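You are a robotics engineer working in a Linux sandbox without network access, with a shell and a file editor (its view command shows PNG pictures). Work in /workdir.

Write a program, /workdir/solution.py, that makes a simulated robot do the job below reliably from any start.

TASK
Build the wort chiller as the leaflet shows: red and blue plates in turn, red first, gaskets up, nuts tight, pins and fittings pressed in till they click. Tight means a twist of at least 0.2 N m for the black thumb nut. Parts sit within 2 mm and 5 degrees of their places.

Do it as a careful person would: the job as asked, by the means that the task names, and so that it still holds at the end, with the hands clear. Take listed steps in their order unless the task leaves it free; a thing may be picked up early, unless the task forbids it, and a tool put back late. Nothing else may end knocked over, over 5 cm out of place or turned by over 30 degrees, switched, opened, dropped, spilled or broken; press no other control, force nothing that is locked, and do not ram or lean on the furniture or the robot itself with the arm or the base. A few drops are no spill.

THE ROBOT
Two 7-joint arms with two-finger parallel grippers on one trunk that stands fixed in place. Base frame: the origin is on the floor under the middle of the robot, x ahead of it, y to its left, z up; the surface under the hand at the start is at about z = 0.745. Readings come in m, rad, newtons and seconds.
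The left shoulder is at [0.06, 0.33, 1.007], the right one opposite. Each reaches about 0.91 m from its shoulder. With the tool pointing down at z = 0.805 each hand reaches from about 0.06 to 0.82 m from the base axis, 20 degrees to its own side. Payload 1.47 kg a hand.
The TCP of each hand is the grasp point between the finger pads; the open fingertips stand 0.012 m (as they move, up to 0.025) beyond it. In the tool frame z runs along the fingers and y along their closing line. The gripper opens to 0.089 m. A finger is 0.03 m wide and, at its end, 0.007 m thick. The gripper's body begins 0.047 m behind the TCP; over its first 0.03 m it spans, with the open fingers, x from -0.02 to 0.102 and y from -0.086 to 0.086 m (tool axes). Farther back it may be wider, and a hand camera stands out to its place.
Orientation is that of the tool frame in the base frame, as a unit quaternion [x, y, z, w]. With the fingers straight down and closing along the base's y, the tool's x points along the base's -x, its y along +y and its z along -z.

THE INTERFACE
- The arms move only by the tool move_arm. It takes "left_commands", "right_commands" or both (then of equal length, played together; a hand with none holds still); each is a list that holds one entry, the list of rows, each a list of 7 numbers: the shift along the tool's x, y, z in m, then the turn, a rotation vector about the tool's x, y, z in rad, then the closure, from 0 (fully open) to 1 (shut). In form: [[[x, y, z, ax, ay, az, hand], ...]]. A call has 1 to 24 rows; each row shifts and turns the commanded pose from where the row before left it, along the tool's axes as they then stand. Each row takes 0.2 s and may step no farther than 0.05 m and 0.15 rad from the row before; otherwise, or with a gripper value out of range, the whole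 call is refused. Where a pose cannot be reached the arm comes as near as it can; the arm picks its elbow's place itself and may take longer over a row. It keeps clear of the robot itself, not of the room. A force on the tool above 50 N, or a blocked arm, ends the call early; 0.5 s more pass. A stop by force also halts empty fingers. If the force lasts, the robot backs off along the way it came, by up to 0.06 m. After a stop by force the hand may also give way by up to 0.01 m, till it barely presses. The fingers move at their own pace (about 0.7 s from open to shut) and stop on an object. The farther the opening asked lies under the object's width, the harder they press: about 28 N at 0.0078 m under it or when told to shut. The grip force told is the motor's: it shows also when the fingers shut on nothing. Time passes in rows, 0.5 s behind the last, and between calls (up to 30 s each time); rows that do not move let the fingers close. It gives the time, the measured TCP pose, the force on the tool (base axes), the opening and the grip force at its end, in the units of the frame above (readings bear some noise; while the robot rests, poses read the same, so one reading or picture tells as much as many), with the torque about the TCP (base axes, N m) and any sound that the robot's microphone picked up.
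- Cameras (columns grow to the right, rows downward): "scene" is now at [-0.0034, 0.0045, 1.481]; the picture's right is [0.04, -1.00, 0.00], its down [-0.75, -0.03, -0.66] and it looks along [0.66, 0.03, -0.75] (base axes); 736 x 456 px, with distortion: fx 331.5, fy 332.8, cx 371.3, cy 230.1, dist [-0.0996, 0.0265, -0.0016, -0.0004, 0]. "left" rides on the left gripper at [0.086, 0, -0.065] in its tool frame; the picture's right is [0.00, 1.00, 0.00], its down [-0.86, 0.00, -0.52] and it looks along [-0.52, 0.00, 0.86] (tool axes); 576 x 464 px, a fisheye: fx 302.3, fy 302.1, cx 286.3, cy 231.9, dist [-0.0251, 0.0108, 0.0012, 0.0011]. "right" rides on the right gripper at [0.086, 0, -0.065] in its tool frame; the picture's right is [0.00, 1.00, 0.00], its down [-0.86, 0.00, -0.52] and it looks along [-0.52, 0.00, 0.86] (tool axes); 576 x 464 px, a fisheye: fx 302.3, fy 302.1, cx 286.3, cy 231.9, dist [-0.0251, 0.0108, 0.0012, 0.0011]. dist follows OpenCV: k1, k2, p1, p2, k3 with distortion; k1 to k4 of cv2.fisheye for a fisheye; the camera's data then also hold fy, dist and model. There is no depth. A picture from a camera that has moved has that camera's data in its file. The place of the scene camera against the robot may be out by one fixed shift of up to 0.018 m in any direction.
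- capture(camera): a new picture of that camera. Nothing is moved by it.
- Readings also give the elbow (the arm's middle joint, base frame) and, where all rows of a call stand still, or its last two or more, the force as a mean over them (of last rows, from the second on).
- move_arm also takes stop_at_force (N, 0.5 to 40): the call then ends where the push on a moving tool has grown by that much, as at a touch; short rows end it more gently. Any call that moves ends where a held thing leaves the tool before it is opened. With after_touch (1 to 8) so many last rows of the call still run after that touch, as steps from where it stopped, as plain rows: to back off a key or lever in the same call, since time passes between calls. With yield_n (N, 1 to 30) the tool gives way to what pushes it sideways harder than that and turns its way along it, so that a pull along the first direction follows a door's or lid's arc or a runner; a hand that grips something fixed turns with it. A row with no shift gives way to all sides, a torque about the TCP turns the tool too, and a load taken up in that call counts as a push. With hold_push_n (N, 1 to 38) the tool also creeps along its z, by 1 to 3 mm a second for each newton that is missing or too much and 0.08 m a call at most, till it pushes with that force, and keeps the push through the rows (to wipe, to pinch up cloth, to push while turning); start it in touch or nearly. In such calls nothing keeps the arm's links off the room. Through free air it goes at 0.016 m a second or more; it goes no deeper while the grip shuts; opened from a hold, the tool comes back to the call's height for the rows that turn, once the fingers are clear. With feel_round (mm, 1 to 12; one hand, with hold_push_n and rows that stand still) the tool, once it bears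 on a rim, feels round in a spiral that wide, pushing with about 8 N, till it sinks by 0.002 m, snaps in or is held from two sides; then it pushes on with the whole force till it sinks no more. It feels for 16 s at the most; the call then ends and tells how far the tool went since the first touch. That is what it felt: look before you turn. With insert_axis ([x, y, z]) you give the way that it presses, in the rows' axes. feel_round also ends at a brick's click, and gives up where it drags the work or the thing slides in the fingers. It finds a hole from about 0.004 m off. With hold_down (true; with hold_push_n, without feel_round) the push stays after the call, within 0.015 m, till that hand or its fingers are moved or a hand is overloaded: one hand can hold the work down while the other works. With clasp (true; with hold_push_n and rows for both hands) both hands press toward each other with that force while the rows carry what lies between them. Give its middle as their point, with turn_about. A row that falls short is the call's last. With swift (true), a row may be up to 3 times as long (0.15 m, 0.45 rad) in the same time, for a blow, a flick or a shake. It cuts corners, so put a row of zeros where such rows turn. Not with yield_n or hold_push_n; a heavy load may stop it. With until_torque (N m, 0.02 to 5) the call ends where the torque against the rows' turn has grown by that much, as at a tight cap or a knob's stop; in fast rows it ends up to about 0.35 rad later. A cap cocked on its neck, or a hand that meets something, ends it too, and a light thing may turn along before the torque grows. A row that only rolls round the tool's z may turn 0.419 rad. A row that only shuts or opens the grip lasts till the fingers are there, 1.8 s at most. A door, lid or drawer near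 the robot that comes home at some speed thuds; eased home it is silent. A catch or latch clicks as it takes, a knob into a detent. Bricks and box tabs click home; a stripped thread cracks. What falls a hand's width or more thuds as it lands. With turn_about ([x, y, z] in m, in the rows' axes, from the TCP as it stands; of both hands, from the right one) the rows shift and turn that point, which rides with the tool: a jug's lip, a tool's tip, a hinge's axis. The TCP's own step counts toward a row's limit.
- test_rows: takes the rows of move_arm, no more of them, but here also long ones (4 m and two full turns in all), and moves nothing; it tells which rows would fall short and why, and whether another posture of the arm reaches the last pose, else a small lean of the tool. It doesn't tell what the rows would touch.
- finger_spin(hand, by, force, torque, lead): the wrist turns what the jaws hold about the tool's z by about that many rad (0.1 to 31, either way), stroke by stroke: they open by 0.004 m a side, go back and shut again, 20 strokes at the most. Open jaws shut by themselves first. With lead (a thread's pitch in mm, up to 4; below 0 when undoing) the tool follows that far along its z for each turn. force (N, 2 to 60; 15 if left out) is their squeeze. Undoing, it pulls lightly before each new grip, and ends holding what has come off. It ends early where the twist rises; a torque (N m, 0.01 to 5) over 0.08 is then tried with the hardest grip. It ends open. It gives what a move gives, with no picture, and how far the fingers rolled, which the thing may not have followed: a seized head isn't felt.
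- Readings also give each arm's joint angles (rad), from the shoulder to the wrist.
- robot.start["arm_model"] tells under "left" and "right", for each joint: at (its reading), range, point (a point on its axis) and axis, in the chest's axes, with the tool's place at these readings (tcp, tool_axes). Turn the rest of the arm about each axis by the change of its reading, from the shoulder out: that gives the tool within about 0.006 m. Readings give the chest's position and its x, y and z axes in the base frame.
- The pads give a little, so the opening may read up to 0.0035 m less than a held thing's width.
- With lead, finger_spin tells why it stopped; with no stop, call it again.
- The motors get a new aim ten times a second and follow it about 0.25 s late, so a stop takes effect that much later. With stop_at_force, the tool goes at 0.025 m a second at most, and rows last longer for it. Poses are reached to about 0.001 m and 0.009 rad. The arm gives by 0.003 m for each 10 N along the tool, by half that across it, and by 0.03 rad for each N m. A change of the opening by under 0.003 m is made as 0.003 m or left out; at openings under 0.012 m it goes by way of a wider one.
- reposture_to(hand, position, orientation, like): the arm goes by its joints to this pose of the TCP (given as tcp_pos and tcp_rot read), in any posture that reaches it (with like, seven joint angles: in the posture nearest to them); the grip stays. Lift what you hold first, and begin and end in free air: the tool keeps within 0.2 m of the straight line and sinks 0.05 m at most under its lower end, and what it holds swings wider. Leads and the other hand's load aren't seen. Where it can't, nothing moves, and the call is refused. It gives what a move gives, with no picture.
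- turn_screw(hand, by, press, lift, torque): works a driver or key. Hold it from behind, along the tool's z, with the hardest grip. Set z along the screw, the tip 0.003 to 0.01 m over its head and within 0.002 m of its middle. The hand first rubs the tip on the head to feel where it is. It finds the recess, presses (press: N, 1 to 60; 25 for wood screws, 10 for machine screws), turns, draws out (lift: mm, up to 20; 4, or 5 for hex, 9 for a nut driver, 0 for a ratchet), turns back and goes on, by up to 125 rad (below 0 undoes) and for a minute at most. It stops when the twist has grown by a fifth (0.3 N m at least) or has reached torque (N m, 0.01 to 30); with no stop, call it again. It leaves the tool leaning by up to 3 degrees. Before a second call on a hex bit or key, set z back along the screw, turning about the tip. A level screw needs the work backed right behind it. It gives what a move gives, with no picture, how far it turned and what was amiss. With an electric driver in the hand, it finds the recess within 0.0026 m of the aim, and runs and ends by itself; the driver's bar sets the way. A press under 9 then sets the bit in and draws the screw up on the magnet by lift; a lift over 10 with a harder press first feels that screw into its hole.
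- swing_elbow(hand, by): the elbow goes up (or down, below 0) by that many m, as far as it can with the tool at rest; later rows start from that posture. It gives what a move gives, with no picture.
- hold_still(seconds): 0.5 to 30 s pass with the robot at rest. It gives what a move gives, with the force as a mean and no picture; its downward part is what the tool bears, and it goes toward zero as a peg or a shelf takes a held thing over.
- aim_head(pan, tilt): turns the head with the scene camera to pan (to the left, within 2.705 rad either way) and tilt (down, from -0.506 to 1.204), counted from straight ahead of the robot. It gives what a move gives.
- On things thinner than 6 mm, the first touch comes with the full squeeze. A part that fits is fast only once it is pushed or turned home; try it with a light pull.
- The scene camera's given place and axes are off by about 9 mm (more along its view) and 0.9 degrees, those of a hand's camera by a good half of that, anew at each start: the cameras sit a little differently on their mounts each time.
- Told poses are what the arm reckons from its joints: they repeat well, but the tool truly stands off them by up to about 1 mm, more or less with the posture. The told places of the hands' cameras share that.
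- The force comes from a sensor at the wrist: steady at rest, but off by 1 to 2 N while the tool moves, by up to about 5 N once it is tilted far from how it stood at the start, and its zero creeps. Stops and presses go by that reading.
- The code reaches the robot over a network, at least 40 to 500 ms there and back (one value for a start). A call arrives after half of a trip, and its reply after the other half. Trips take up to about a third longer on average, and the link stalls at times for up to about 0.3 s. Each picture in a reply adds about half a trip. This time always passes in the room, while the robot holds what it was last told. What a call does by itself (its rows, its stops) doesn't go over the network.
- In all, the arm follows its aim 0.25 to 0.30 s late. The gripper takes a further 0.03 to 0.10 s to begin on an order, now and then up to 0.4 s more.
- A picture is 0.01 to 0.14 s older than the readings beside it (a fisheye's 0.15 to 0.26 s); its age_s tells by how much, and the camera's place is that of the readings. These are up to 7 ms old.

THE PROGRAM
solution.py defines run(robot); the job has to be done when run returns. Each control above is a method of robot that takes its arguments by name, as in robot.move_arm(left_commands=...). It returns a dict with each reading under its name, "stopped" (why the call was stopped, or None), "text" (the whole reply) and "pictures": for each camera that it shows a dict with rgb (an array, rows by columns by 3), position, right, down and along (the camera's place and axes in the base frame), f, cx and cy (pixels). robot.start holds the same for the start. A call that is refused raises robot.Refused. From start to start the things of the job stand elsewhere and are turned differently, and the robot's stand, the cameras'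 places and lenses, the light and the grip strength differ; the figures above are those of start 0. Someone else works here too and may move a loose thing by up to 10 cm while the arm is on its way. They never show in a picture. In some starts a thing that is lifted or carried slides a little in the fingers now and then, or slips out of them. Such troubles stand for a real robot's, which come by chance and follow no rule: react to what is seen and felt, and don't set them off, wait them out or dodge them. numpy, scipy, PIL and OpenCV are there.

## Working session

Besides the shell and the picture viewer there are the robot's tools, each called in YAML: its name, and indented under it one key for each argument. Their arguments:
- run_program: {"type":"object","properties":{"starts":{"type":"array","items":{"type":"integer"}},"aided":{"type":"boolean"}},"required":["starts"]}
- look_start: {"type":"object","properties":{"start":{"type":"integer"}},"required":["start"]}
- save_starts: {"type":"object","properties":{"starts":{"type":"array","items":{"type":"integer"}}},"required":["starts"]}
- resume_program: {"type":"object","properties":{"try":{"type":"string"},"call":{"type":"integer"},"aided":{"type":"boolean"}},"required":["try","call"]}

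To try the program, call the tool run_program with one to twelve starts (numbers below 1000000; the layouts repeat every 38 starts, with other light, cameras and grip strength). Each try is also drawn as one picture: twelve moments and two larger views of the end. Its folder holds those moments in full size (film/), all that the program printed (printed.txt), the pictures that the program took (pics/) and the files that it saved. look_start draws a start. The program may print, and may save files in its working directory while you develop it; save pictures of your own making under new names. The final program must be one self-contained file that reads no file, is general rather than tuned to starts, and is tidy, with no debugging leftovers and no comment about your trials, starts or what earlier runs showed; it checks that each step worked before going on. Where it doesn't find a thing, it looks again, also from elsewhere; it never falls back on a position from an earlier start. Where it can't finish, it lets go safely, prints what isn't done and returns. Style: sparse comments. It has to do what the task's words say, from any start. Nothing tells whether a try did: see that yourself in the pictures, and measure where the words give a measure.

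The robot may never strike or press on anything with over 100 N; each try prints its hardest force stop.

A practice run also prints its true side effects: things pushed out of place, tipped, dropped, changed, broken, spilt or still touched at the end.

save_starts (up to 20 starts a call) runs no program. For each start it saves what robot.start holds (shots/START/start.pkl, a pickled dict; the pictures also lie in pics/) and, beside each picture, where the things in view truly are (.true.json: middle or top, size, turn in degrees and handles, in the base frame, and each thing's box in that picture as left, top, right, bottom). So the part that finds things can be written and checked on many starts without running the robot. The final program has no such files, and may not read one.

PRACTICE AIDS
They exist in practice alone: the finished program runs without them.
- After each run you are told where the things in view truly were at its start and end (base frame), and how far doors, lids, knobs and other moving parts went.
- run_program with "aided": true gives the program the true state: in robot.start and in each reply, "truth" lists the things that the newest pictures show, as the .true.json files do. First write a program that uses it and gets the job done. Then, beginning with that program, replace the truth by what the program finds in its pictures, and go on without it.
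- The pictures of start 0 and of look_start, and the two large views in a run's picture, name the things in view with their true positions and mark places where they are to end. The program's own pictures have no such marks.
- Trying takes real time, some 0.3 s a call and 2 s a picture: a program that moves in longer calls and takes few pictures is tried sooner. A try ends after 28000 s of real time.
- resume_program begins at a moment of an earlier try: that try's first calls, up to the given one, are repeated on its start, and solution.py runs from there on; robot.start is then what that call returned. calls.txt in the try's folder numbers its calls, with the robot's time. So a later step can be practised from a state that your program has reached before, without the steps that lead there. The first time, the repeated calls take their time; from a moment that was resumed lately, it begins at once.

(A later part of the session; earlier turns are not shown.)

```bash
cd /workdir && sed -n 1,420p solution.py
```

```text
"""Builds the wort chiller: guide pins, eight plates, cover, four nuts, four fittings, thermometer."""
from contextlib import suppress
from copy import copy
from functools import cache, partial
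from itertools import product

import cv2
import numpy as np
from scipy.ndimage import gaussian_filter, map_coordinates
from scipy.spatial.transform import Rotation

MM = 0.001
PI = np.pi
UP = np.array([0., 0., 1.])


def wrap(a, period=2 * PI):
    return (a + period / 2) % period - period / 2


def norm(v):
    return np.linalg.norm(v, axis=-1)


def unit(v):
    return v / (norm(v)[..., None] + 1e-12)


def exp_rot(v):
    return cv2.Rodrigues(np.asarray(v, float))[0]


def log_rot(R):
    return Rotation.from_matrix(R).as_rotvec()


class Pose:
    def __init__(self, p=(0, 0, 0), R=None):
        self.p = np.array(p, float)
        self.R = np.eye(3) if R is None else np.array(R, float)

    def __matmul__(self, other):
        R = self.R @ other.R
        return Pose(self(other.p), 1.5 * R - 0.5 * R @ R.T @ R)  # keeps the axes square

    def __call__(self, points):
        return np.asarray(points, float) @ self.R.T + self.p

    def inv(self):
        return Pose(-self.R.T @ self.p, self.R.T)

    def shifted(self, d):
        return Pose(self.p + d, self.R)

    def raised(self, dz):
        return self.shifted(UP * dz)

    @property
    def yaw(self):
        return np.arctan2(self.R[1, 0] - self.R[0, 1], self.R[0, 0] + self.R[1, 1])

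    @property
    def tilt(self):
        return np.arccos(np.clip(self.R[2, 2], -1, 1))


def flat(x, y, z, yaw=0.):
    return Pose((x, y, z), exp_rot(UP * yaw))


def upright(pose):
    return flat(*pose.p, pose.yaw)


def heading(tool):
    return np.arctan2(tool.R[0, 1], -tool.R[1, 1])


def pointing(azimuth, lean=0.):
    """Tool axes: fingers down, the camera toward azimuth, the fingertips leaning the same way."""
    return exp_rot(UP * azimuth) @ exp_rot([0, -lean, 0]) @ np.diag([1., -1., -1.])


# ---------------------------------------------------------------- the parts, as boxes and cylinders

NONE, STEEL, CHROME, HOLE, WOOD, WHITE, BLACK, BRASS, RED, BLUE, HAND = range(11)

PIN_X, STUD_X, STUD_Y, PORT_X, PORT_Y = 65 * MM, 83 * MM, 34 * MM, 42 * MM, 13.5 * MM
BASE_H, STUD_TOP, PLATE_H, COVER_H, BOSS_TOP = 24 * MM, 89 * MM, 4.5 * MM, 8 * MM, 34 * MM
PIN_L, NUT_H, HOLDER_PITCH = 56 * MM, 16 * MM, 55 * MM
FULL_GAP, TABLE_Z = 0.0889, 0.745
CORNERS = [(1, 1), (-1, -1), (1, -1), (-1, 1)]
STACK_TOP = BASE_H + 8 * PLATE_H
# where the small, round parts go, in the frame of the base
SEATS = {'pin': [flat(k * PIN_X, 0, 12 * MM) for k in (1, -1)],
         'nut': [flat(i * STUD_X, j * STUD_Y, STUD_TOP - NUT_H) for i, j in CORNERS],
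         'red fitting': [flat(i * PORT_X, j * PORT_Y, STACK_TOP + COVER_H) for i, j in CORNERS if i == j],
         'blue fitting': [flat(i * PORT_X, j * PORT_Y, STACK_TOP + COVER_H) for i, j in CORNERS if i != j],
         'thermometer': [flat(0, 0, STACK_TOP + BOSS_TOP + 2 * MM)]}
ROUND = tuple(SEATS)


class Solid:
    """An upright box or cylinder, given in mm; traced solids lend their edges to the fits."""

    def __init__(self, material, x, y, z0, z1, half_x, half_y=None, traced=True):
        self.material, self.traced, self.round = material, traced, half_y is None
        self.centre = np.array([x, y, (z0 + z1) / 2]) * MM
        self.half = np.array([half_x, half_x if self.round else half_y, (z1 - z0) / 2]) * MM

    def hit(self, origin, rays):
        o = origin - self.centre
        rays = np.where(np.abs(rays) < 1e-9, 1e-9, rays)
        a, b = (-self.half - o) / rays, (self.half - o) / rays
        near, far = np.minimum(a, b).max(1), np.maximum(a, b).min(1)
        if self.round:
            aa, bb = (rays[:, :2] ** 2).sum(1), rays[:, :2] @ o[:2]
            disc = bb ** 2 - aa * (o[:2] @ o[:2] - self.half[0] ** 2)
            root = np.sqrt(np.maximum(disc, 0))
            near = np.where(disc > 0, np.maximum(near, (-bb - root) / aa), np.inf)
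            far = np.minimum(far, (-bb + root) / aa)
        return np.where((near < far) & (near > 0), near, np.inf)

    def edges(self, eye, step):
        points, tangents = [], []

        def line(middle, axis):
            n = int(2 * self.half[axis] / step)
            s = (np.arange(n) - (n - 1) / 2) * step
            points.append(middle + np.outer(s, np.eye(3)[axis]))
            tangents.append(np.tile(np.eye(3)[axis], (n, 1)))

        r, h = self.half[0], self.half[2]
        if self.round:
            a = np.linspace(0, 2 * PI, 4 * max(6, int(PI * r / step / 2)), endpoint=False)
            for z in (h, -h) if h > 0.3 * MM else (h,):
                points.append(np.c_[r * np.cos(a), r * np.sin(a), np.full(len(a), z)])
                tangents.append(np.c_[-np.sin(a), np.cos(a), 0 * a])
            e = eye - self.centre
            if norm(e[:2]) > r:
                for a in np.arctan2(e[1], e[0]) + np.arccos(r / norm(e[:2])) * np.array([1, -1]):
                    line(r * np.array([np.cos(a), np.sin(a), 0]), 2)
        else:
            for axis in range(3):
                for signs in CORNERS:
                    line(self.half * np.insert(signs, axis, 0), axis)
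        return np.vstack(points) + self.centre, np.vstack(tangents)

    def distance(self, points):
        d = np.abs(points - self.centre) - self.half
        if self.round:
            d = np.c_[norm((points - self.centre)[:, :2]) - self.half[0], d[:, 2]]
        return norm(np.maximum(d, 0)) + np.minimum(d.max(1), 0)


def hole(x, y, z, radius, traced=True):
    return Solid(HOLE, x, y, z - 0.05, z + 0.05, radius, traced=traced)


def plate_shape(colour):
    s = 1 if colour == BLUE else -1
    shape = [Solid(STEEL, 0, 0, 0, 3.4, 75, 26, traced=False)]
    for k in (1, -1):
        shape += [Solid(colour, 0, 23.85 * k, 3.4, 4, 74.7, 1.95), Solid(colour, 73.3 * k, 0, 3.4, 4, 1.5, 22.5),
                  Solid(colour, 54.8 * k, 0, 3.4, 4, 1.9, 22.5), Solid(colour, 42 * k, 13.5 * k * s, 3.4, 4, 7.4),
                  hole(42 * k, 13.5 * k * s, 4, 5.5, traced=False)]
    return shape


def base_shape():
    return ([Solid(STEEL, 0, 0, 0, 24, 100, 50), hole(65, 0, 24, 4.25), hole(-65, 0, 24, 4.25)]
            + [Solid(WHITE, 83 * i, 34 * j, 24, 88, 3) for i, j in CORNERS])


def cover_shape():
    shape = [Solid(STEEL, 0, 0, 0, 8, 100, 50), Solid(STEEL, 0, 0, 8, 34, 11), hole(0, 0, 34, 4),
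             hole(65, 0, 8, 5.1), hole(-65, 0, 8, 5.1)]
    for i, j in CORNERS:
        shape += [hole(83 * i, 34 * j, 8, 4.2), Solid(RED if i == j else BLUE, 42 * i, 13.5 * j, 8, 8.3, 11.2),
                  Solid(HAND, 42 * i, 13.5 * j, 8, 20, 5.6, traced=False)]
    return shape


def fitting_shape(colour):
    return [Solid(colour, 0, 0, 0.4, 19.6, 8.5), Solid(CHROME, 0, 0, 19.6, 34.5, 4.2),
            hole(0, 0, 34.5, 2.3), hole(0, 0, 0.4, 5.2)]


SHAPES = {
    'red plate': plate_shape(RED), 'blue plate': plate_shape(BLUE), 'base': base_shape(), 'cover': cover_shape(),
    'red fitting': fitting_shape(RED), 'blue fitting': fitting_shape(BLUE),
    'pin': [Solid(BRASS, 0, 0, 1.3, 54.7, 3.65), Solid(BRASS, 0, 0, 0.2, 55.8, 2.9)],
    'nut': [Solid(BLACK, 0, 0, 5, 16, 11.8), Solid(BLACK, 0, 0, 0, 5, 8), hole(0, 0, 16, 3.1), hole(0, 0, 0, 3.1)],
    'thermometer': [Solid(STEEL, 0, 0, 0, 10.2, 15.5), Solid(WHITE, 0, 0, 10.2, 10.4, 15),
                    Solid(STEEL, 0, 0, -22, 0, 2)],
    'holder': [Solid(WOOD, 0, 0, 0, 24.3, 74.5, 21.7)],
    'rest': [Solid(WOOD, 0, 0, -15, -11, 55, 43)] + [Solid(WOOD, 30 * k, 0, -15, 0, 3.7, 43) for k in (1, -1)],
    'table': [Solid(WHITE, 0, 0, -25, 0, 300, 520)],
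}


def fingertip(gap):
    """How far the fingertips stand beyond the TCP at this opening."""
    return np.sqrt(0.055 ** 2 - (gap / 2 - 0.009) ** 2) - 0.030


def hand_shape(gap):
    y, z = gap / 2 / MM, fingertip(gap) / MM
    shape = [Solid(HAND, 0, 0, -90, -46, 25, 90, traced=False)]
    for k in (1, -1):
        shape += [Solid(HAND, 0, k * (y + 4), z - 45, z + 1, 16.5, 5, traced=False),
                  Solid(HAND, 0, k * (y + 20), z - 70, z - 30, 20, 20, traced=False)]
    return shape


def finger_shape(gap):
    y, z = gap / 2 / MM, fingertip(gap) / MM
    shape = []
    for k in (1, -1):
        shape += [Solid(BLACK, 0, k * (y + 4.45), z - 36, z - 3, 16, 2.45),
                  Solid(BLACK, 0, k * (y + 4.45), z - 36, z - 1.7, 15, 2.45),
                  Solid(BLACK, 0, k * (y + 0.65), z - 36, z - 2.2, 13.6, 1),
                  Solid(HAND, 0, k * (y + 20), z - 70, z - 30, 22, 21, traced=False),
                  Solid(HAND, 0, k * (y + 10), z - 40, z - 9, 9, 3, traced=False)]
    return shape


def hand_envelope(gap):
    y, z = gap / 2 / MM, fingertip(gap) / MM
    shape = [Solid(HAND, 83, 0, -110, -47, 19, 19), Solid(HAND, 0, 0, -130, -75, 40, 55)]
    for k in (1, -1):
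        shape += [Solid(HAND, 0, k * (y + 3.5), z - 36, z, 16, 3.5), Solid(HAND, 0, k * (y + 10), z - 40, z - 9, 8, 3),
                  Solid(HAND, 0, k * (y + 16), z - 46, z - 32, 18, 10),
                  Solid(HAND, 0, k * (y + 17), z - 58, z - 46, 20, 17),
                  Solid(HAND, 0, k * (y + 21), z - 90, z - 58, 20, 21)]
    return shape


def skin(shape, step):
    """Points on the faces of the solids' boxes."""
    points = []
    for solid in shape:
        g = np.stack(np.meshgrid(*(np.linspace(-1, 1, int(2 * h / step) + 2) for h in solid.half)), -1).reshape(-1, 3)
        points.append(g[np.abs(g).max(1) == 1] * solid.half + solid.centre)
    return np.vstack(points)


@cache
def hand_points(millimetres, step=6 * MM):
    return skin(hand_envelope(millimetres * MM), step)


class Part:
    def __init__(self, kind, pose, shape=None):
        self.kind, self.pose, self.shape = kind, pose, shape or SHAPES[kind]
        self.radius = max(norm(np.abs(s.centre) + s.half) for s in self.shape)
        self.top = max(s.centre[2] + s.half[2] for s in self.shape)
        self.level, self.stray, self.home = pose.p[2], False, False

    @property
    def middle(self):
        return self.pose(self.shape[0].centre)

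    @property
    def tilted(self):
        return bool(self.pose.tilt > 0.05)

    def outline(self):
        return self.pose(np.vstack([s.edges(UP, 3 * MM)[0] for s in self.shape]))

    def distance(self, points):
        local = self.pose.inv()(points)
        return np.min([s.distance(local) for s in self.shape], axis=0)


def cast(eye, rays, parts):
    """Depth and material of what each ray meets first."""
    depth, material = np.full(len(rays), np.inf), np.zeros(len(rays), int)
    for part in parts:
        origin, local = part.pose.inv()(eye), rays @ part.pose.R
        close = np.flatnonzero(origin @ origin - (local @ origin) ** 2 < part.radius ** 2)
        for solid in part.shape if len(close) else ():
            t = solid.hit(origin, local[close])
            first = t < depth[close]
            depth[close[first]], material[close[first]] = t[first], solid.material
    return depth, material


# ---------------------------------------------------------------- pictures and edge fits

TINTS = {RED: (0.8, -1.4, 0.6), BLUE: (-0.9, 0., 0.9), BRASS: (0.25, 0.65, -1.3), WOOD: (0.9, 0., -0.9),
         BLACK: (-0.33, -0.34, -0.33)}
NOMINAL_MOUNT = Pose((0.0863, 0, -0.0648), exp_rot([0, -0.5439, 0]) @ exp_rot(UP * PI / 2))


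def sample(image, uv):
    flat_uv = uv.reshape(-1, 2).astype(np.float32)
    grid = np.pad(flat_uv, ((0, 512 - len(flat_uv) % 512), (0, 0))).reshape(-1, 512, 2)
    values = cv2.remap(image, grid, None, cv2.INTER_LINEAR, borderMode=cv2.BORDER_REPLICATE)
    return values.reshape(-1, *image.shape[2:])[:len(flat_uv)].reshape(*uv.shape[:-1], *image.shape[2:])


def told_pose(data):
    u, _, vt = np.linalg.svd(np.array([data['right'], data['down'], data['along']]).T)
    return Pose(data['position'], u @ vt)


class View:
    """A picture with its camera, which sits at mount on tool (the scene camera: on the base frame)."""

    def __init__(self, data, tool=None, mount=None, gap=None):
        self.tool, self.mount, self.gap = tool or Pose(), mount or told_pose(data), gap
        self.focal = np.array([data['f'], data.get('fy', data['f'])])
        self.middle = np.array([data['cx'], data['cy']])
        self.dist, self.fisheye = np.array(data['dist'], float), data['model'] == 'fisheye'
        rgb = np.asarray(data['rgb'], np.float32)
        self.size = np.array(rgb.shape[1::-1])
        pixels = rgb[::4, ::4].reshape(-1, 3)
        top, low = pixels.max(1), pixels.min(1)
        pale = pixels[(low > 0.6 * top) & (top < 250) & (top >= min(np.percentile(top, 55), 150))]
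        white = np.median(pale, axis=0) if len(pale) > 50 else np.ones(3)
        self.rgb = cv2.GaussianBlur(rgb * (white.mean() / white).astype(np.float32), (0, 0), 0.6)
        self.bright = np.percentile(pixels.mean(1), 85)

    @property
    def pose(self):
        return self.tool @ self.mount

    def pixels(self, q):
        """Pixels of points given in the camera's frame."""
        d = self.dist
        if self.fisheye:
            r = norm(q[..., :2]) + 1e-12
            t = np.arctan2(r, q[..., 2])
            t2 = t * t
            xy = q[..., :2] * (t * (1 + t2 * (d[0] + t2 * (d[1] + t2 * (d[2] + t2 * d[3])))) / r)[..., None]
        else:
            z = np.maximum(q[..., 2], 1e-3)
            a, b = q[..., 0] / z, q[..., 1] / z
            r2 = np.minimum(a * a + b * b, 3)
            k = 1 + r2 * (d[0] + r2 * (d[1] + r2 * d[4]))
            xy = np.stack([a * k + 2 * d[2] * a * b + d[3] * (r2 + 2 * a * a),
                           b * k + d[2] * (r2 + 2 * b * b) + 2 * d[3] * a * b], -1)
        return xy * self.focal + self.middle

    def project(self, points):
        return self.pixels(self.pose.inv()(points))

    def inside(self, uv, border=6):
        ok = ((uv > border) & (uv < self.size - 1 - border)).all(-1)
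        return ok & (norm(uv - self.middle) < 1.03 * self.focal[0] - border) if self.fisheye else ok

    def shows(self, points, others=(), border=15):
        """Which of the points are in the picture and not hidden."""
        rays = np.atleast_2d(points) - self.pose.p
        depth = cast(self.pose.p, unit(rays), self.hand() + list(others))[0]
        return self.inside(self.project(np.atleast_2d(points)), border) & (depth > norm(rays))

    def hand(self):
        return [Part('hand', self.tool, hand_shape(self.gap))] if self.gap is not None else []

    def overhead(self, points, masked=()):
        """Colours at a grid of points, and which of them the picture shows past the hand and the masked parts."""
        free = np.ones(self.rgb.shape[:2], np.float32)
        for part in self.hand() + list(masked):
            for solid in part.shape:
                outline = self.project(part.pose(solid.edges(part.pose.inv()(self.pose.p), 8 * MM)[0]))
                cv2.fillConvexPoly(free, cv2.convexHull(outline.astype(np.int32)), 0)
        uv = self.project(points)
        shown = self.inside(uv) * sample(cv2.erode(free, np.ones((5, 5))), uv)
        return sample(self.rgb, uv), cv2.erode(shown, np.ones((3, 3)))


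class Trace:
    """Points on a part's outline that a view should show, each with the contrast to expect."""

    def __init__(self, view, part, others, spacing=3.5):
        self.view, self.part = view, part
        eye = view.pose.p
        step = max(spacing * norm(part.pose.p - eye) / view.focal[0], 0.8 * MM)
        pieces = [s.edges(part.pose.inv()(eye), step) for s in part.shape if s.traced]
        local, tangent = (np.vstack(x) for x in zip(*pieces))
        own = np.concatenate([[s.material] * len(x[0]) for s, x in zip([s for s in part.shape if s.traced], pieces)])
        points, tangent = part.pose(local), tangent @ part.pose.R.T
        across = np.cross(tangent, unit(points - eye))
        keep = view.inside(view.project(points)) & (norm(across) > 0.25)
        local, own, points, tangent, across = local[keep], own[keep], points[keep], tangent[keep], unit(across[keep])
        scene = [part] + [o for o in others if o is not part] + (view.hand() if part.kind != 'fingers' else [])
        (da, ma), (db, mb) = (cast(eye, unit(points + s * across - eye), scene) for s in (0.1 * MM, -0.1 * MM))
        reach = norm(points - eye)
        keep = (np.minimum(da, db) > reach - 4 * MM) & (ma != HAND) & (mb != HAND) & ((ma == own) | (mb == own))
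        with np.errstate(invalid='ignore'):
            keep &= (ma != mb) | ((own == STEEL) & (np.abs(da - db) > 4 * MM))
        self.local, points, own, ma, mb = local[keep], points[keep], own[keep], ma[keep], mb[keep]
        uv = view.project(points)
        along = unit(view.project(points + 1e-4 * tangent[keep]) - uv)
        self.normal = along[:, ::-1] * [1, -1]
        self.normal *= np.sign(((view.project(points + 1e-4 * across[keep]) - uv) * self.normal).sum(1))[:, None]
        self.normal *= np.where(ma == own, 1, -1)[:, None]
        self.tint = np.array([TINTS.get(m, (0, 0, 0)) for m in own], float).reshape(-1, 3)
        other = np.where(ma == own, mb, ma)
        self.tint[(own == HOLE) & (other == BLACK)] = TINTS[BLACK]
        for colour in (RED, BLUE):
            self.tint[np.isin(own, (STEEL, CHROME)) & (other == colour)] = -np.array(TINTS[colour])
        self.material = own

    def __len__(self):
        return len(self.local)

    def contrast(self, inner, outer):
        """How well colours on the two sides of the points agree with the edge expected there."""
        d = inner - outer
        tinted = (d * self.tint).sum(-1)
        return np.where(self.tint.any(1), tinted, 0.58 * norm(d)) / (0.5 * (inner + outer).mean(-1) + 20)

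    def measure(self, reach):
        """Finds the edge within reach (px) of each point; gives its pixel and a weight."""
        uv = self.view.project(self.part.pose(self.local))
        s = np.arange(-reach - 1.5, reach + 1.6, 0.5)
        grid = uv + s[:, None, None] * self.normal
```

run_program:
  starts: [505,469,472,475,477,479,481,483,487,489,495,497]

```text
start 505: the program ran to its end; ended at 1307 s after 834 calls; force stops 0; side effects: none; picture: runs/032_start505/film.png
truly, at the start (base frame, m): chiller base middle [0.488, -0.484, 0.789], turned -98.0 degrees; red chiller plate middle [0.674, -0.394, 0.762], turned -45.0 degrees; blue chiller plate middle [0.336, -0.569, 0.762], turned -50.0 degrees; red chiller plate middle [0.795, -0.275, 0.762], turned -45.0 degrees; blue chiller plate middle [0.735, -0.335, 0.762], turned -45.0 degrees; red chiller plate middle [0.206, -0.678, 0.762], turned -50.0 degrees; blue chiller plate middle [0.141, -0.733, 0.762], turned -50.0 degrees; red chiller plate middle [0.271, -0.624, 0.762], turned -50.0 degrees; blue chiller plate middle [0.856, -0.215, 0.762], turned -45.0 degrees; chiller cover plate middle [0.366, -0.748, 0.762], turned -138.0 degrees; brass guide pin middle [0.639, -0.257, 0.779], turned -143.0 degrees; brass guide pin middle [0.595, -0.291, 0.779], turned -143.0 degrees; black thumb nut middle [0.62, -0.153, 0.753], turned -151.0 degrees; black thumb nut middle [0.666, -0.208, 0.753], turned -126.0 degrees; black thumb nut middle [0.551, -0.229, 0.753], turned -141.0 degrees; black thumb nut middle [0.507, -0.262, 0.753], turned -103.0 degrees
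truly, at the end (base frame, m): chiller base middle [0.487, -0.484, 0.789], turned -98.0 degrees; red chiller plate middle [0.487, -0.484, 0.789], turned -98.0 degrees; blue chiller plate middle [0.487, -0.484, 0.775], turned -98.0 degrees; red chiller plate middle [0.487, -0.484, 0.798], turned -98.0 degrees; blue chiller plate middle [0.487, -0.483, 0.793], turned -98.0 degrees; red chiller plate middle [0.487, -0.484, 0.771], turned -98.0 degrees; blue chiller plate middle [0.487, -0.485, 0.802], turned -98.0 degrees; chiller cover plate middle [0.487, -0.484, 0.821], turned -97.0 degrees; brass guide pin middle [0.479, -0.548, 0.785], turned -143.0 degrees; brass guide pin middle [0.496, -0.42, 0.785], turned -143.0 degrees; black thumb nut middle [0.532, -0.406, 0.82], turned 100.0 degrees; black thumb nut middle [0.442, -0.562, 0.821], turned -135.0 degrees; black thumb nut middle [0.465, -0.397, 0.82], turned 86.0 degrees; black thumb nut middle [0.51, -0.571, 0.821], turned -79.0 degrees; red chiller connector middle [0.479, -0.441, 0.83], turned -161.0 degrees; blue chiller connector middle [0.506, -0.444, 0.829], turned -155.0 degrees
The chiller is built.

start 469: the program ran to its end; ended at 1281 s after 851 calls; force stops 1, the hardest at 50 N; side effects: none; picture: runs/032_start469/film.png
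truly, at the start (base frame, m): chiller base middle [0.61, 0.003, 0.789], turned -102.0 degrees; red chiller plate middle [0.756, 0.204, 0.762], turned -5.0 degrees; blue chiller plate middle [0.633, -0.177, 0.762], turned 3.0 degrees; red chiller plate middle [0.772, 0.373, 0.762], turned -5.0 degrees; blue chiller plate middle [0.764, 0.289, 0.762], turned -5.0 degrees; red chiller plate middle [0.643, -0.347, 0.762], turned 3.0 degrees; blue chiller plate middle [0.648, -0.432, 0.762], turned 3.0 degrees; red chiller plate middle [0.638, -0.262, 0.762], turned 3.0 degrees; blue chiller plate middle [0.779, 0.458, 0.762], turned -5.0 degrees; chiller cover plate middle [0.8, -0.196, 0.762], turned -86.0 degrees; brass guide pin middle [0.633, 0.308, 0.779], turned -95.0 degrees; brass guide pin middle [0.628, 0.254, 0.779], turned -95.0 degrees; black thumb nut middle [0.55, 0.339, 0.753], turned -65.0 degrees; black thumb nut middle [0.557, 0.287, 0.753], turned -93.0 degrees; black thumb nut middle [0.544, 0.212, 0.753], turned -85.0 degrees; black thumb nut middle [0.542, 0.155, 0.753], turned -90.0 degrees
truly, at the end (base frame, m): chiller base middle [0.609, 0.003, 0.789], turned -102.0 degrees; red chiller plate middle [0.609, 0.003, 0.771], turned 78.0 degrees; blue chiller plate middle [0.609, 0.002, 0.775], turned 78.0 degrees; chiller cover plate middle [0.61, 0.002, 0.821], turned -103.0 degrees; brass guide pin middle [0.623, 0.066, 0.785], turned -87.0 degrees; brass guide pin middle [0.595, -0.061, 0.786], turned -88.0 degrees; black thumb nut middle [0.558, -0.071, 0.821], turned -71.0 degrees; black thumb nut middle [0.66, 0.076, 0.82], turned 161.0 degrees; black thumb nut middle [0.625, -0.086, 0.821], turned -56.0 degrees; black thumb nut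 middle [0.594, 0.091, 0.82], turned 139.0 degrees; red chiller connector middle [0.614, -0.041, 0.83], turned -138.0 degrees; blue chiller connector middle [0.632, 0.041, 0.829], turned -58.0 degrees; blue chiller connector middle [0.587, -0.035, 0.83], turned -70.0 degrees; red chiller connector middle [0.606, 0.046, 0.829], turned -108.0 degrees; wort thermometer middle [0.609, 0.003, 0.833], turned -88.0 degrees; pin holder middle [0.628, 0.254, 0.757], turned -95.0 degrees
The chiller is built.

start 472: the program ran to its end; ended at 1461 s after 851 calls; force stops 0; side effects: none; picture: runs/032_start472/film.png
truly, at the start (base frame, m): chiller base middle [0.629, 0.003, 0.789], turned -108.0 degrees; red chiller plate middle [0.767, 0.213, 0.762], turned -5.0 degrees; blue chiller plate middle [0.632, -0.178, 0.762], turned -5.0 degrees; red chiller plate middle [0.782, 0.382, 0.762], turned -5.0 degrees; blue chiller plate middle [0.774, 0.297, 0.762], turned -5.0 degrees; red chiller plate middle [0.618, -0.347, 0.762], turned -5.0 degrees; blue chiller plate middle [0.611, -0.432, 0.762], turned -5.0 degrees; red chiller plate middle [0.625, -0.262, 0.762], turned -5.0 degrees; blue chiller plate middle [0.789, 0.467, 0.762], turned -5.0 degrees; chiller cover plate middle [0.796, -0.248, 0.762], turned -98.0 degrees; brass guide pin middle [0.623, 0.31, 0.779], turned -83.0 degrees; brass guide pin middle [0.63, 0.255, 0.779], turned -83.0 degrees; black thumb nut middle [0.548, 0.326, 0.753], turned -80.0 degrees; black thumb nut middle [0.56, 0.273, 0.753], turned -102.0 degrees; black thumb nut middle [0.54, 0.222, 0.753], turned -89.0 degrees; black thumb nut middle [0.551, 0.181, 0.753], turned -88.0 degrees
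truly, at the end (base frame, m): chiller base middle [0.628, 0.003, 0.789], turned -108.0 degrees; red chiller plate middle [0.628, 0.003, 0.771], turned 72.0 degrees; red chiller plate middle [0.628, 0.003, 0.78], turned 72.0 degrees; blue chiller plate middle [0.628, 0.003, 0.775], turned 72.0 degrees; chiller cover plate middle [0.629, 0.003, 0.821], turned -108.0 degrees; brass guide pin middle [0.649, 0.064, 0.785], turned -78.0 degrees; brass guide pin middle [0.608, -0.059, 0.785], turned -78.0 degrees; black thumb nut middle [0.57, -0.065, 0.82], turned -126.0 degrees; black thumb nut middle [0.635, -0.087, 0.821], turned -106.0 degrees; black thumb nut middle [0.622, 0.092, 0.82], turned 77.0 degrees; black thumb nut middle [0.687, 0.071, 0.82], turned 85.0 degrees; red chiller connector middle [0.629, 0.047, 0.829], turned -49.0 degrees; blue chiller connector middle [0.655, 0.039, 0.83], turned -110.0 degrees; blue chiller connector middle [0.603, -0.032, 0.829], turned -88.0 degrees; red chiller connector middle [0.628, -0.041, 0.83], turned -101.0 degrees; wort thermometer middle [0.629, 0.003, 0.833], turned -79.0 degrees
The chiller is built.

start 475: the program ran to its end; ended at 1566 s after 866 calls; force stops 0; side effects: none; picture: runs/032_start475/film.png
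truly, at the start (base frame, m): chiller base middle [0.634, 0.009, 0.789], turned -101.0 degrees; red chiller plate middle [0.783, 0.21, 0.762], turned 4.0 degrees; blue chiller plate middle [0.606, -0.19, 0.762], turned 8.0 degrees; red chiller plate middle [0.772, 0.38, 0.762], turned 4.0 degrees; blue chiller plate middle [0.778, 0.295, 0.762], turned 4.0 degrees; red chiller plate middle [0.63, -0.358, 0.762], turned 8.0 degrees; blue chiller plate middle [0.642, -0.442, 0.762], turned 8.0 degrees; red chiller plate middle [0.618, -0.274, 0.762], turned 8.0 degrees; blue chiller plate middle [0.767, 0.465, 0.762], turned 4.0 degrees; chiller cover plate middle [0.794, -0.22, 0.762], turned -94.0 degrees; brass guide pin middle [0.659, 0.302, 0.779], turned -109.0 degrees; brass guide pin middle [0.642, 0.25, 0.779], turned -109.0 degrees; black thumb nut middle [0.55, 0.321, 0.753], turned -82.0 degrees; black thumb nut middle [0.545, 0.265, 0.753], turned -106.0 degrees; black thumb nut middle [0.566, 0.204, 0.753], turned -77.0 degrees; black thumb nut middle [0.55, 0.15, 0.753], turned -93.0 degrees
truly, at the end (base frame, m): chiller base middle [0.634, 0.009, 0.789], turned -101.0 degrees; red chiller plate middle [0.634, 0.008, 0.78], turned 79.0 degrees; red chiller plate middle [0.634, 0.009, 0.771], turned 79.0 degrees; blue chiller plate middle [0.634, 0.008, 0.775], turned -101.0 degrees; chiller cover plate middle [0.634, 0.009, 0.821], turned -101.0 degrees; brass guide pin middle [0.621, -0.055, 0.785], turned -121.0 degrees; brass guide pin middle [0.647, 0.072, 0.785], turned -101.0 degrees; black thumb nut middle [0.584, -0.066, 0.821], turned -87.0 degrees; black thumb nut middle [0.617, 0.097, 0.82], turned 130.0 degrees; black thumb nut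 middle [0.683, 0.083, 0.82], turned -174.0 degrees; black thumb nut middle [0.651, -0.08, 0.821], turned -67.0 degrees; red chiller connector middle [0.639, -0.035, 0.83], turned -159.0 degrees; blue chiller connector middle [0.612, -0.03, 0.83], turned -43.0 degrees; blue chiller connector middle [0.655, 0.048, 0.829], turned -72.0 degrees; red chiller connector middle [0.629, 0.053, 0.829], turned -79.0 degrees; wort thermometer middle [0.634, 0.009, 0.833], turned -101.0 degrees
The chiller is built.

start 477: the program ran to its end; ended at 1271 s after 855 calls; force stops 0; side effects: none; picture: runs/032_start477/film.png
truly, at the start (base frame, m): chiller base middle [0.613, 0.0, 0.789], turned -88.0 degrees; red chiller plate middle [0.77, 0.221, 0.762], turned 0.0 degrees; blue chiller plate middle [0.623, -0.174, 0.762], turned 1.0 degrees; red chiller plate middle [0.771, 0.391, 0.762], turned 0.0 degrees; blue chiller plate middle [0.771, 0.306, 0.762], turned 0.0 degrees; red chiller plate middle [0.625, -0.344, 0.762], turned 1.0 degrees; blue chiller plate middle [0.626, -0.428, 0.762], turned 1.0 degrees; red chiller plate middle [0.624, -0.259, 0.762], turned 1.0 degrees; blue chiller plate middle [0.772, 0.476, 0.762], turned 0.0 degrees; chiller cover plate middle [0.81, -0.134, 0.762], turned -94.0 degrees; brass guide pin middle [0.651, 0.287, 0.779], turned -90.0 degrees; brass guide pin middle [0.652, 0.232, 0.779], turned -90.0 degrees; black thumb nut middle [0.567, 0.348, 0.753], turned -80.0 degrees; black thumb nut middle [0.572, 0.275, 0.753], turned -64.0 degrees; black thumb nut middle [0.562, 0.22, 0.753], turned -89.0 degrees; black thumb nut middle [0.556, 0.172, 0.753], turned -62.0 degrees
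truly, at the end (base frame, m): chiller base middle [0.613, 0.0, 0.789], turned -88.0 degrees; red chiller plate middle [0.613, 0.0, 0.771], turned -88.0 degrees; blue chiller plate middle [0.613, -0.001, 0.775], turned -88.0 degrees; chiller cover plate middle [0.613, 0.0, 0.821], turned -88.0 degrees; brass guide pin middle [0.611, 0.065, 0.785], turned -88.0 degrees; brass guide pin middle [0.615, -0.065, 0.785], turned -88.0 degrees; black thumb nut middle [0.65, -0.082, 0.821], turned -78.0 degrees; black thumb nut middle [0.582, -0.084, 0.82], turned -89.0 degrees; black thumb nut middle [0.644, 0.084, 0.82], turned 114.0 degrees; black thumb nut middle [0.576, 0.081, 0.82], turned 130.0 degrees; red chiller connector middle [0.598, 0.041, 0.829], turned -123.0 degrees; blue chiller connector middle [0.625, 0.042, 0.829], turned -84.0 degrees; blue chiller connector middle [0.601, -0.043, 0.83], turned -64.0 degrees; red chiller connector middle [0.628, -0.042, 0.829], turned -57.0 degrees; wort thermometer middle [0.613, 0.0, 0.833], turned -88.0 degrees; plate rest middle [0.625, -0.301, 0.752], turned -89.0 degrees
The chiller is built.

start 479: the program ran to its end; ended at 1431 s after 856 calls; force stops 1, the hardest at 50 N; side effects: none; picture: runs/032_start479/film.png
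truly, at the start (base frame, m): chiller base middle [0.651, 0.007, 0.789], turned -81.0 degrees; red chiller plate middle [0.762, 0.176, 0.762], turned 0.0 degrees; blue chiller plate middle [0.606, -0.169, 0.762], turned -5.0 degrees; red chiller plate middle [0.762, 0.346, 0.762], turned 0.0 degrees; blue chiller plate middle [0.762, 0.261, 0.762], turned 0.0 degrees; red chiller plate middle [0.591, -0.339, 0.762], turned -5.0 degrees; blue chiller plate middle [0.583, -0.423, 0.762], turned -5.0 degrees; red chiller plate middle [0.598, -0.254, 0.762], turned -5.0 degrees; blue chiller plate middle [0.762, 0.431, 0.762], turned 0.0 degrees; chiller cover plate middle [0.788, -0.228, 0.762], turned -75.0 degrees; brass guide pin middle [0.628, 0.302, 0.779], turned -91.0 degrees; brass guide pin middle [0.627, 0.247, 0.779], turned -91.0 degrees; black thumb nut middle [0.566, 0.334, 0.753], turned -111.0 degrees; black thumb nut middle [0.545, 0.265, 0.753], turned -101.0 degrees; black thumb nut middle [0.545, 0.215, 0.753], turned -101.0 degrees; black thumb nut middle [0.633, 0.144, 0.753], turned -89.0 degrees
truly, at the end (base frame, m): chiller base middle [0.65, 0.007, 0.789], turned -81.0 degrees; red chiller plate middle [0.65, 0.007, 0.771], turned -81.0 degrees; blue chiller plate middle [0.65, 0.007, 0.775], turned -81.0 degrees; chiller cover plate middle [0.649, 0.007, 0.821], turned -81.0 degrees; brass guide pin middle [0.639, 0.071, 0.785], turned -96.0 degrees; black thumb nut middle [0.603, 0.083, 0.82], turned 86.0 degrees; black thumb nut middle [0.63, -0.08, 0.82], turned -143.0 degrees; black thumb nut middle [0.697, -0.069, 0.821], turned -107.0 degrees; black thumb nut middle [0.67, 0.094, 0.82], turned 122.0 degrees; red chiller connector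 middle [0.629, 0.046, 0.829], turned -77.0 degrees; blue chiller connector middle [0.642, -0.037, 0.83], turned -91.0 degrees; blue chiller connector middle [0.656, 0.05, 0.829], turned -103.0 degrees; red chiller connector middle [0.669, -0.033, 0.83], turned -70.0 degrees; wort thermometer middle [0.649, 0.007, 0.833], turned -96.0 degrees; plate rest middle [0.595, -0.296, 0.752], turned -95.0 degrees; pin holder middle [0.626, 0.247, 0.757], turned -91.0 degrees
The chiller is built.

start 481: the program ran to its end; ended at 1245 s after 829 calls; force stops 0; side effects: none; picture: runs/032_start481/film.png
truly, at the start (base frame, m): chiller base middle [0.673, 0.007, 0.789], turned -85.0 degrees; red chiller plate middle [0.781, 0.196, 0.762], turned 6.0 degrees; blue chiller plate middle [0.588, -0.192, 0.762], turned 0.0 degrees; red chiller plate middle [0.762, 0.365, 0.762], turned 6.0 degrees; blue chiller plate middle [0.772, 0.281, 0.762], turned 6.0 degrees; red chiller plate middle [0.589, -0.362, 0.762], turned 0.0 degrees; blue chiller plate middle [0.589, -0.447, 0.762], turned 0.0 degrees; red chiller plate middle [0.588, -0.277, 0.762], turned 0.0 degrees; blue chiller plate middle [0.753, 0.45, 0.762], turned 6.0 degrees; chiller cover plate middle [0.776, -0.292, 0.762], turned -90.0 degrees; brass guide pin middle [0.628, 0.274, 0.779], turned -91.0 degrees; brass guide pin middle [0.627, 0.219, 0.779], turned -91.0 degrees; black thumb nut middle [0.563, 0.342, 0.753], turned -86.0 degrees; black thumb nut middle [0.568, 0.271, 0.753], turned -103.0 degrees; black thumb nut middle [0.535, 0.221, 0.753], turned -93.0 degrees; black thumb nut middle [0.554, 0.111, 0.753], turned -112.0 degrees
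truly, at the end (base frame, m): chiller base middle [0.673, 0.007, 0.789], turned -85.0 degrees; red chiller plate middle [0.673, 0.007, 0.771], turned 95.0 degrees; blue chiller plate middle [0.673, 0.007, 0.776], turned 94.0 degrees; chiller cover plate middle [0.673, 0.007, 0.821], turned -85.0 degrees; brass guide pin middle [0.667, 0.072, 0.785], turned -85.0 degrees; brass guide pin middle [0.678, -0.058, 0.785], turned -85.0 degrees; black thumb nut middle [0.632, 0.087, 0.82], turned 93.0 degrees; black thumb nut middle [0.7, 0.092, 0.82], turned 85.0 degrees; black thumb nut middle [0.646, -0.079, 0.82], turned -133.0 degrees; black thumb nut middle [0.713, -0.073, 0.821], turned -107.0 degrees; red chiller connector middle [0.656, 0.048, 0.829], turned -122.0 degrees; blue chiller connector middle [0.683, 0.05, 0.829], turned -50.0 degrees; blue chiller connector middle [0.662, -0.036, 0.83], turned -82.0 degrees; red chiller connector middle [0.689, -0.034, 0.829], turned -120.0 degrees; wort thermometer middle [0.673, 0.007, 0.833], turned -85.0 degrees; plate rest middle [0.589, -0.32, 0.752], turned -90.0 degrees
The chiller is built.

start 483: the program ran to its end; ended at 1330 s after 845 calls; force stops 0; side effects: none; picture: runs/032_start483/film.png
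truly, at the start (base frame, m): chiller base middle [0.659, 0.018, 0.789], turned -83.0 degrees; red chiller plate middle [0.768, 0.216, 0.762], turned -5.0 degrees; blue chiller plate middle [0.643, -0.187, 0.762], turned -5.0 degrees; red chiller plate middle [0.783, 0.386, 0.762], turned -5.0 degrees; blue chiller plate middle [0.776, 0.301, 0.762], turned -5.0 degrees; red chiller plate middle [0.629, -0.357, 0.762], turned -5.0 degrees; blue chiller plate middle [0.622, -0.441, 0.762], turned -5.0 degrees; red chiller plate middle [0.636, -0.272, 0.762], turned -5.0 degrees; blue chiller plate middle [0.79, 0.47, 0.762], turned -5.0 degrees; chiller cover plate middle [0.793, -0.263, 0.762], turned -95.0 degrees; brass guide pin middle [0.633, 0.292, 0.779], turned -81.0 degrees; brass guide pin middle [0.642, 0.237, 0.779], turned -81.0 degrees; black thumb nut middle [0.58, 0.343, 0.753], turned -93.0 degrees; black thumb nut middle [0.554, 0.281, 0.753], turned -73.0 degrees; black thumb nut middle [0.557, 0.233, 0.753], turned -96.0 degrees; black thumb nut middle [0.558, 0.094, 0.753], turned -91.0 degrees
truly, at the end (base frame, m): chiller base middle [0.658, 0.018, 0.789], turned -83.0 degrees; red chiller plate middle [0.658, 0.018, 0.771], turned -83.0 degrees; blue chiller plate middle [0.659, 0.018, 0.776], turned -83.0 degrees; chiller cover plate middle [0.658, 0.017, 0.821], turned -83.0 degrees; brass guide pin middle [0.651, 0.082, 0.785], turned -83.0 degrees; brass guide pin middle [0.666, -0.047, 0.785], turned -83.0 degrees; black thumb nut middle [0.682, 0.104, 0.82], turned 95.0 degrees; black thumb nut middle [0.634, -0.069, 0.82], turned -108.0 degrees; black thumb nut middle [0.615, 0.096, 0.82], turned 88.0 degrees; black thumb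 nut middle [0.702, -0.061, 0.821], turned -84.0 degrees; red chiller connector middle [0.676, -0.023, 0.83], turned -109.0 degrees; blue chiller connector middle [0.649, -0.026, 0.83], turned -92.0 degrees; blue chiller connector middle [0.667, 0.061, 0.829], turned -102.0 degrees; red chiller connector middle [0.64, 0.058, 0.829], turned -72.0 degrees; wort thermometer middle [0.658, 0.018, 0.833], turned -83.0 degrees; plate rest middle [0.632, -0.314, 0.752], turned -95.0 degrees
The chiller is built.

start 487: the program ran to its end; ended at 1363 s after 868 calls; force stops 1, the hardest at 50 N; side effects: none; picture: runs/032_start487/film.png
truly, at the start (base frame, m): chiller base middle [0.619, 0.014, 0.789], turned -120.0 degrees; red chiller plate middle [0.768, 0.206, 0.762], turned 5.0 degrees; blue chiller plate middle [0.634, -0.19, 0.762], turned 0.0 degrees; red chiller plate middle [0.754, 0.376, 0.762], turned 5.0 degrees; blue chiller plate middle [0.761, 0.291, 0.762], turned 5.0 degrees; red chiller plate middle [0.635, -0.36, 0.762], turned 0.0 degrees; blue chiller plate middle [0.635, -0.445, 0.762], turned 0.0 degrees; red chiller plate middle [0.634, -0.275, 0.762], turned 0.0 degrees; blue chiller plate middle [0.747, 0.46, 0.762], turned 5.0 degrees; chiller cover plate middle [0.8, -0.229, 0.762], turned -91.0 degrees; brass guide pin middle [0.63, 0.298, 0.779], turned -86.0 degrees; brass guide pin middle [0.633, 0.243, 0.779], turned -86.0 degrees; black thumb nut middle [0.555, 0.333, 0.753], turned -76.0 degrees; black thumb nut middle [0.539, 0.267, 0.753], turned -88.0 degrees; black thumb nut middle [0.54, 0.205, 0.753], turned -90.0 degrees; black thumb nut middle [0.567, 0.161, 0.753], turned -90.0 degrees
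truly, at the end (base frame, m): chiller base middle [0.619, 0.014, 0.789], turned -120.0 degrees; red chiller plate middle [0.619, 0.014, 0.78], turned 60.0 degrees; red chiller plate middle [0.619, 0.014, 0.771], turned 60.0 degrees; blue chiller plate middle [0.619, 0.014, 0.776], turned 60.0 degrees; chiller cover plate middle [0.619, 0.014, 0.821], turned -120.0 degrees; brass guide pin middle [0.652, 0.07, 0.785], turned -90.0 degrees; brass guide pin middle [0.586, -0.042, 0.785], turned -90.0 degrees; black thumb nut middle [0.548, -0.04, 0.82], turned -115.0 degrees; black thumb nut middle [0.69, 0.069, 0.82], turned 97.0 degrees; black thumb nut middle [0.631, 0.103, 0.82], turned 92.0 degrees; black thumb nut middle [0.606, -0.075, 0.821], turned -91.0 degrees; red chiller connector middle [0.61, -0.028, 0.83], turned -75.0 degrees; blue chiller connector middle [0.652, 0.044, 0.829], turned -106.0 degrees; blue chiller connector middle [0.586, -0.015, 0.829], turned -79.0 degrees; red chiller connector middle [0.629, 0.058, 0.829], turned -105.0 degrees; wort thermometer middle [0.619, 0.015, 0.833], turned -90.0 degrees
Setback: the blue plate has slid in the hand.
The chiller is built.

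start 489: the program ran to its end; ended at 1516 s after 866 calls; force stops 2, the hardest at 50 N; side effects: none; picture: runs/032_start489/film.png
truly, at the start (base frame, m): chiller base middle [0.69, 0.009, 0.789], turned -111.0 degrees; red chiller plate middle [0.76, 0.197, 0.762], turned -5.0 degrees; blue chiller plate middle [0.617, -0.186, 0.762], turned 0.0 degrees; red chiller plate middle [0.775, 0.366, 0.762], turned -5.0 degrees; blue chiller plate middle [0.768, 0.281, 0.762], turned -5.0 degrees; red chiller plate middle [0.618, -0.356, 0.762], turned 0.0 degrees; blue chiller plate middle [0.619, -0.441, 0.762], turned 0.0 degrees; red chiller plate middle [0.618, -0.271, 0.762], turned 0.0 degrees; blue chiller plate middle [0.782, 0.451, 0.762], turned -5.0 degrees; chiller cover plate middle [0.794, -0.249, 0.762], turned -82.0 degrees; brass guide pin middle [0.639, 0.275, 0.779], turned -88.0 degrees; brass guide pin middle [0.641, 0.22, 0.779], turned -88.0 degrees; black thumb nut middle [0.57, 0.342, 0.753], turned -106.0 degrees; black thumb nut middle [0.587, 0.281, 0.753], turned -99.0 degrees; black thumb nut middle [0.57, 0.227, 0.753], turned -100.0 degrees; black thumb nut middle [0.553, 0.098, 0.753], turned -79.0 degrees
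truly, at the end (base frame, m): chiller base middle [0.689, 0.009, 0.789], turned -111.0 degrees; red chiller plate middle [0.69, 0.009, 0.78], turned -112.0 degrees; red chiller plate middle [0.69, 0.009, 0.771], turned -112.0 degrees; blue chiller plate middle [0.69, 0.009, 0.775], turned -112.0 degrees; chiller cover plate middle [0.69, 0.009, 0.821], turned -111.0 degrees; brass guide pin middle [0.666, -0.052, 0.785], turned -81.0 degrees; black thumb nut middle [0.627, -0.056, 0.82], turned -160.0 degrees; black thumb nut middle [0.688, 0.098, 0.82], turned 79.0 degrees; black thumb nut middle [0.751, 0.074, 0.82], turned 106.0 degrees; black thumb nut middle [0.691, -0.081, 0.821], turned -84.0 degrees; red chiller connector middle [0.693, 0.053, 0.829], turned -57.0 degrees; blue chiller connector middle [0.718, 0.043, 0.829], turned -69.0 degrees; blue chiller connector middle [0.662, -0.025, 0.829], turned -128.0 degrees; red chiller connector middle [0.687, -0.035, 0.829], turned -74.0 degrees; wort thermometer middle [0.69, 0.009, 0.833], turned 159.0 degrees; plate rest middle [0.618, -0.314, 0.752], turned -90.0 degrees
The chiller is built.

start 495: the program ran to its end; ended at 1369 s after 852 calls; force stops 0; side effects: none; picture: runs/032_start495/film.png
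truly, at the start (base frame, m): chiller base middle [0.653, -0.009, 0.789], turned -90.0 degrees; red chiller plate middle [0.765, 0.183, 0.762], turned -5.0 degrees; blue chiller plate middle [0.609, -0.187, 0.762], turned -2.0 degrees; red chiller plate middle [0.779, 0.352, 0.762], turned -5.0 degrees; blue chiller plate middle [0.772, 0.267, 0.762], turned -5.0 degrees; red chiller plate middle [0.602, -0.357, 0.762], turned -2.0 degrees; blue chiller plate middle [0.599, -0.442, 0.762], turned -2.0 degrees; red chiller plate middle [0.606, -0.272, 0.762], turned -2.0 degrees; blue chiller plate middle [0.785, 0.437, 0.762], turned -5.0 degrees; chiller cover plate middle [0.778, -0.254, 0.762], turned -85.0 degrees; brass guide pin middle [0.645, 0.262, 0.779], turned -88.0 degrees; brass guide pin middle [0.647, 0.207, 0.779], turned -88.0 degrees; black thumb nut middle [0.66, 0.341, 0.753], turned -108.0 degrees; black thumb nut middle [0.548, 0.295, 0.753], turned -71.0 degrees; black thumb nut middle [0.572, 0.242, 0.753], turned -110.0 degrees; black thumb nut middle [0.554, 0.176, 0.753], turned -120.0 degrees
truly, at the end (base frame, m): chiller base middle [0.652, -0.009, 0.789], turned -90.0 degrees; red chiller plate middle [0.653, -0.009, 0.771], turned -91.0 degrees; blue chiller plate middle [0.652, -0.009, 0.775], turned -91.0 degrees; chiller cover plate middle [0.652, -0.009, 0.821], turned -90.0 degrees; brass guide pin middle [0.653, 0.056, 0.785], turned -90.0 degrees; black thumb nut middle [0.686, -0.092, 0.821], turned -108.0 degrees; black thumb nut middle [0.618, -0.092, 0.82], turned -114.0 degrees; black thumb nut middle [0.687, 0.074, 0.82], turned 96.0 degrees; black thumb nut middle [0.619, 0.074, 0.82], turned 68.0 degrees;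 red chiller connector middle [0.665, -0.051, 0.829], turned -138.0 degrees; blue chiller connector middle [0.638, -0.05, 0.83], turned -74.0 degrees; blue chiller connector middle [0.666, 0.033, 0.829], turned -74.0 degrees; red chiller connector middle [0.638, 0.033, 0.83], turned -95.0 degrees; wort thermometer middle [0.652, -0.009, 0.833], turned -91.0 degrees; plate rest middle [0.604, -0.314, 0.752], turned -92.0 degrees; pin holder middle [0.647, 0.207, 0.757], turned -88.0 degrees
The chiller is built.

start 497: the program ran to its end; ended at 1411 s after 857 calls; force stops 1, the hardest at 50 N; side effects: none; picture: runs/032_start497/film.png
truly, at the start (base frame, m): chiller base middle [0.665, 0.005, 0.789], turned -122.0 degrees; red chiller plate middle [0.76, 0.202, 0.762], turned -7.0 degrees; blue chiller plate middle [0.627, -0.186, 0.762], turned 0.0 degrees; red chiller plate middle [0.78, 0.371, 0.762], turned -7.0 degrees; blue chiller plate middle [0.77, 0.286, 0.762], turned -7.0 degrees; red chiller plate middle [0.628, -0.356, 0.762], turned 0.0 degrees; blue chiller plate middle [0.628, -0.441, 0.762], turned 0.0 degrees; red chiller plate middle [0.628, -0.271, 0.762], turned 0.0 degrees; blue chiller plate middle [0.791, 0.455, 0.762], turned -7.0 degrees; chiller cover plate middle [0.781, -0.253, 0.762], turned -91.0 degrees; brass guide pin middle [0.635, 0.295, 0.779], turned -98.0 degrees; brass guide pin middle [0.628, 0.241, 0.779], turned -98.0 degrees; black thumb nut middle [0.56, 0.348, 0.753], turned -87.0 degrees; black thumb nut middle [0.547, 0.262, 0.753], turned -73.0 degrees; black thumb nut middle [0.567, 0.219, 0.753], turned -90.0 degrees; black thumb nut middle [0.54, 0.157, 0.753], turned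 -89.0 degrees
truly, at the end (base frame, m): chiller base middle [0.665, 0.006, 0.789], turned -122.0 degrees; red chiller plate middle [0.665, 0.005, 0.771], turned 59.0 degrees; red chiller plate middle [0.665, 0.006, 0.78], turned 59.0 degrees; blue chiller plate middle [0.664, 0.005, 0.775], turned 59.0 degrees; chiller cover plate middle [0.665, 0.006, 0.821], turned -121.0 degrees; brass guide pin middle [0.631, -0.05, 0.785], turned -92.0 degrees; black thumb nut middle [0.592, -0.047, 0.821], turned -107.0 degrees; black thumb nut middle [0.679, 0.094, 0.82], turned 152.0 degrees; black thumb nut middle [0.737, 0.058, 0.82], turned 170.0 degrees; black thumb nut middle [0.65, -0.083, 0.821], turned -66.0 degrees; red chiller connector middle [0.654, -0.037, 0.83], turned -90.0 degrees; blue chiller connector middle [0.698, 0.035, 0.83], turned -86.0 degrees; blue chiller connector middle [0.631, -0.023, 0.829], turned -121.0 degrees; red chiller connector middle [0.675, 0.049, 0.829], turned -90.0 degrees; wort thermometer middle [0.665, 0.006, 0.833], turned -91.0 degrees; plate rest middle [0.628, -0.314, 0.752], turned -90.0 degrees
The chiller is built.
```

```bash
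cd /workdir; md5sum solution.py dev/final2/solution.py; ls runs | grep ^032; ls runs/032_start505 runs/032_start505/film; for d in runs/032_*; do echo "$d: $(tr '\n' '|' < $d/printed.txt)"; done
```

```text
13e0d608156848dc7ebf54e032fa7fc9  solution.py
13e0d608156848dc7ebf54e032fa7fc9  dev/final2/solution.py
032_start469
032_start472
032_start475
032_start477
032_start479
032_start481
032_start483
032_start487
032_start489
032_start495
032_start497
032_start505
runs/032_start505:
calls.txt
film
film.png
pics
printed.txt
solution.py

runs/032_start505/film:
00_0s.png
01_41s.png
02_103s.png
03_165s.png
04_230s.png
05_318s.png
06_435s.png
07_600s.png
08_783s.png
09_970s.png
10_1137s.png
11_1307s.png
runs/032_start469: The chiller is built.|
runs/032_start472: The chiller is built.|
runs/032_start475: The chiller is built.|
runs/032_start477: The chiller is built.|
runs/032_start479: The chiller is built.|
runs/032_start481: The chiller is built.|
runs/032_start483: The chiller is built.|
runs/032_start487: Setback: the blue plate has slid in the hand.|The chiller is built.|
runs/032_start489: The chiller is built.|
runs/032_start495: The chiller is built.|
runs/032_start497: The chiller is built.|
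runs/032_start505: The chiller is built.|
```

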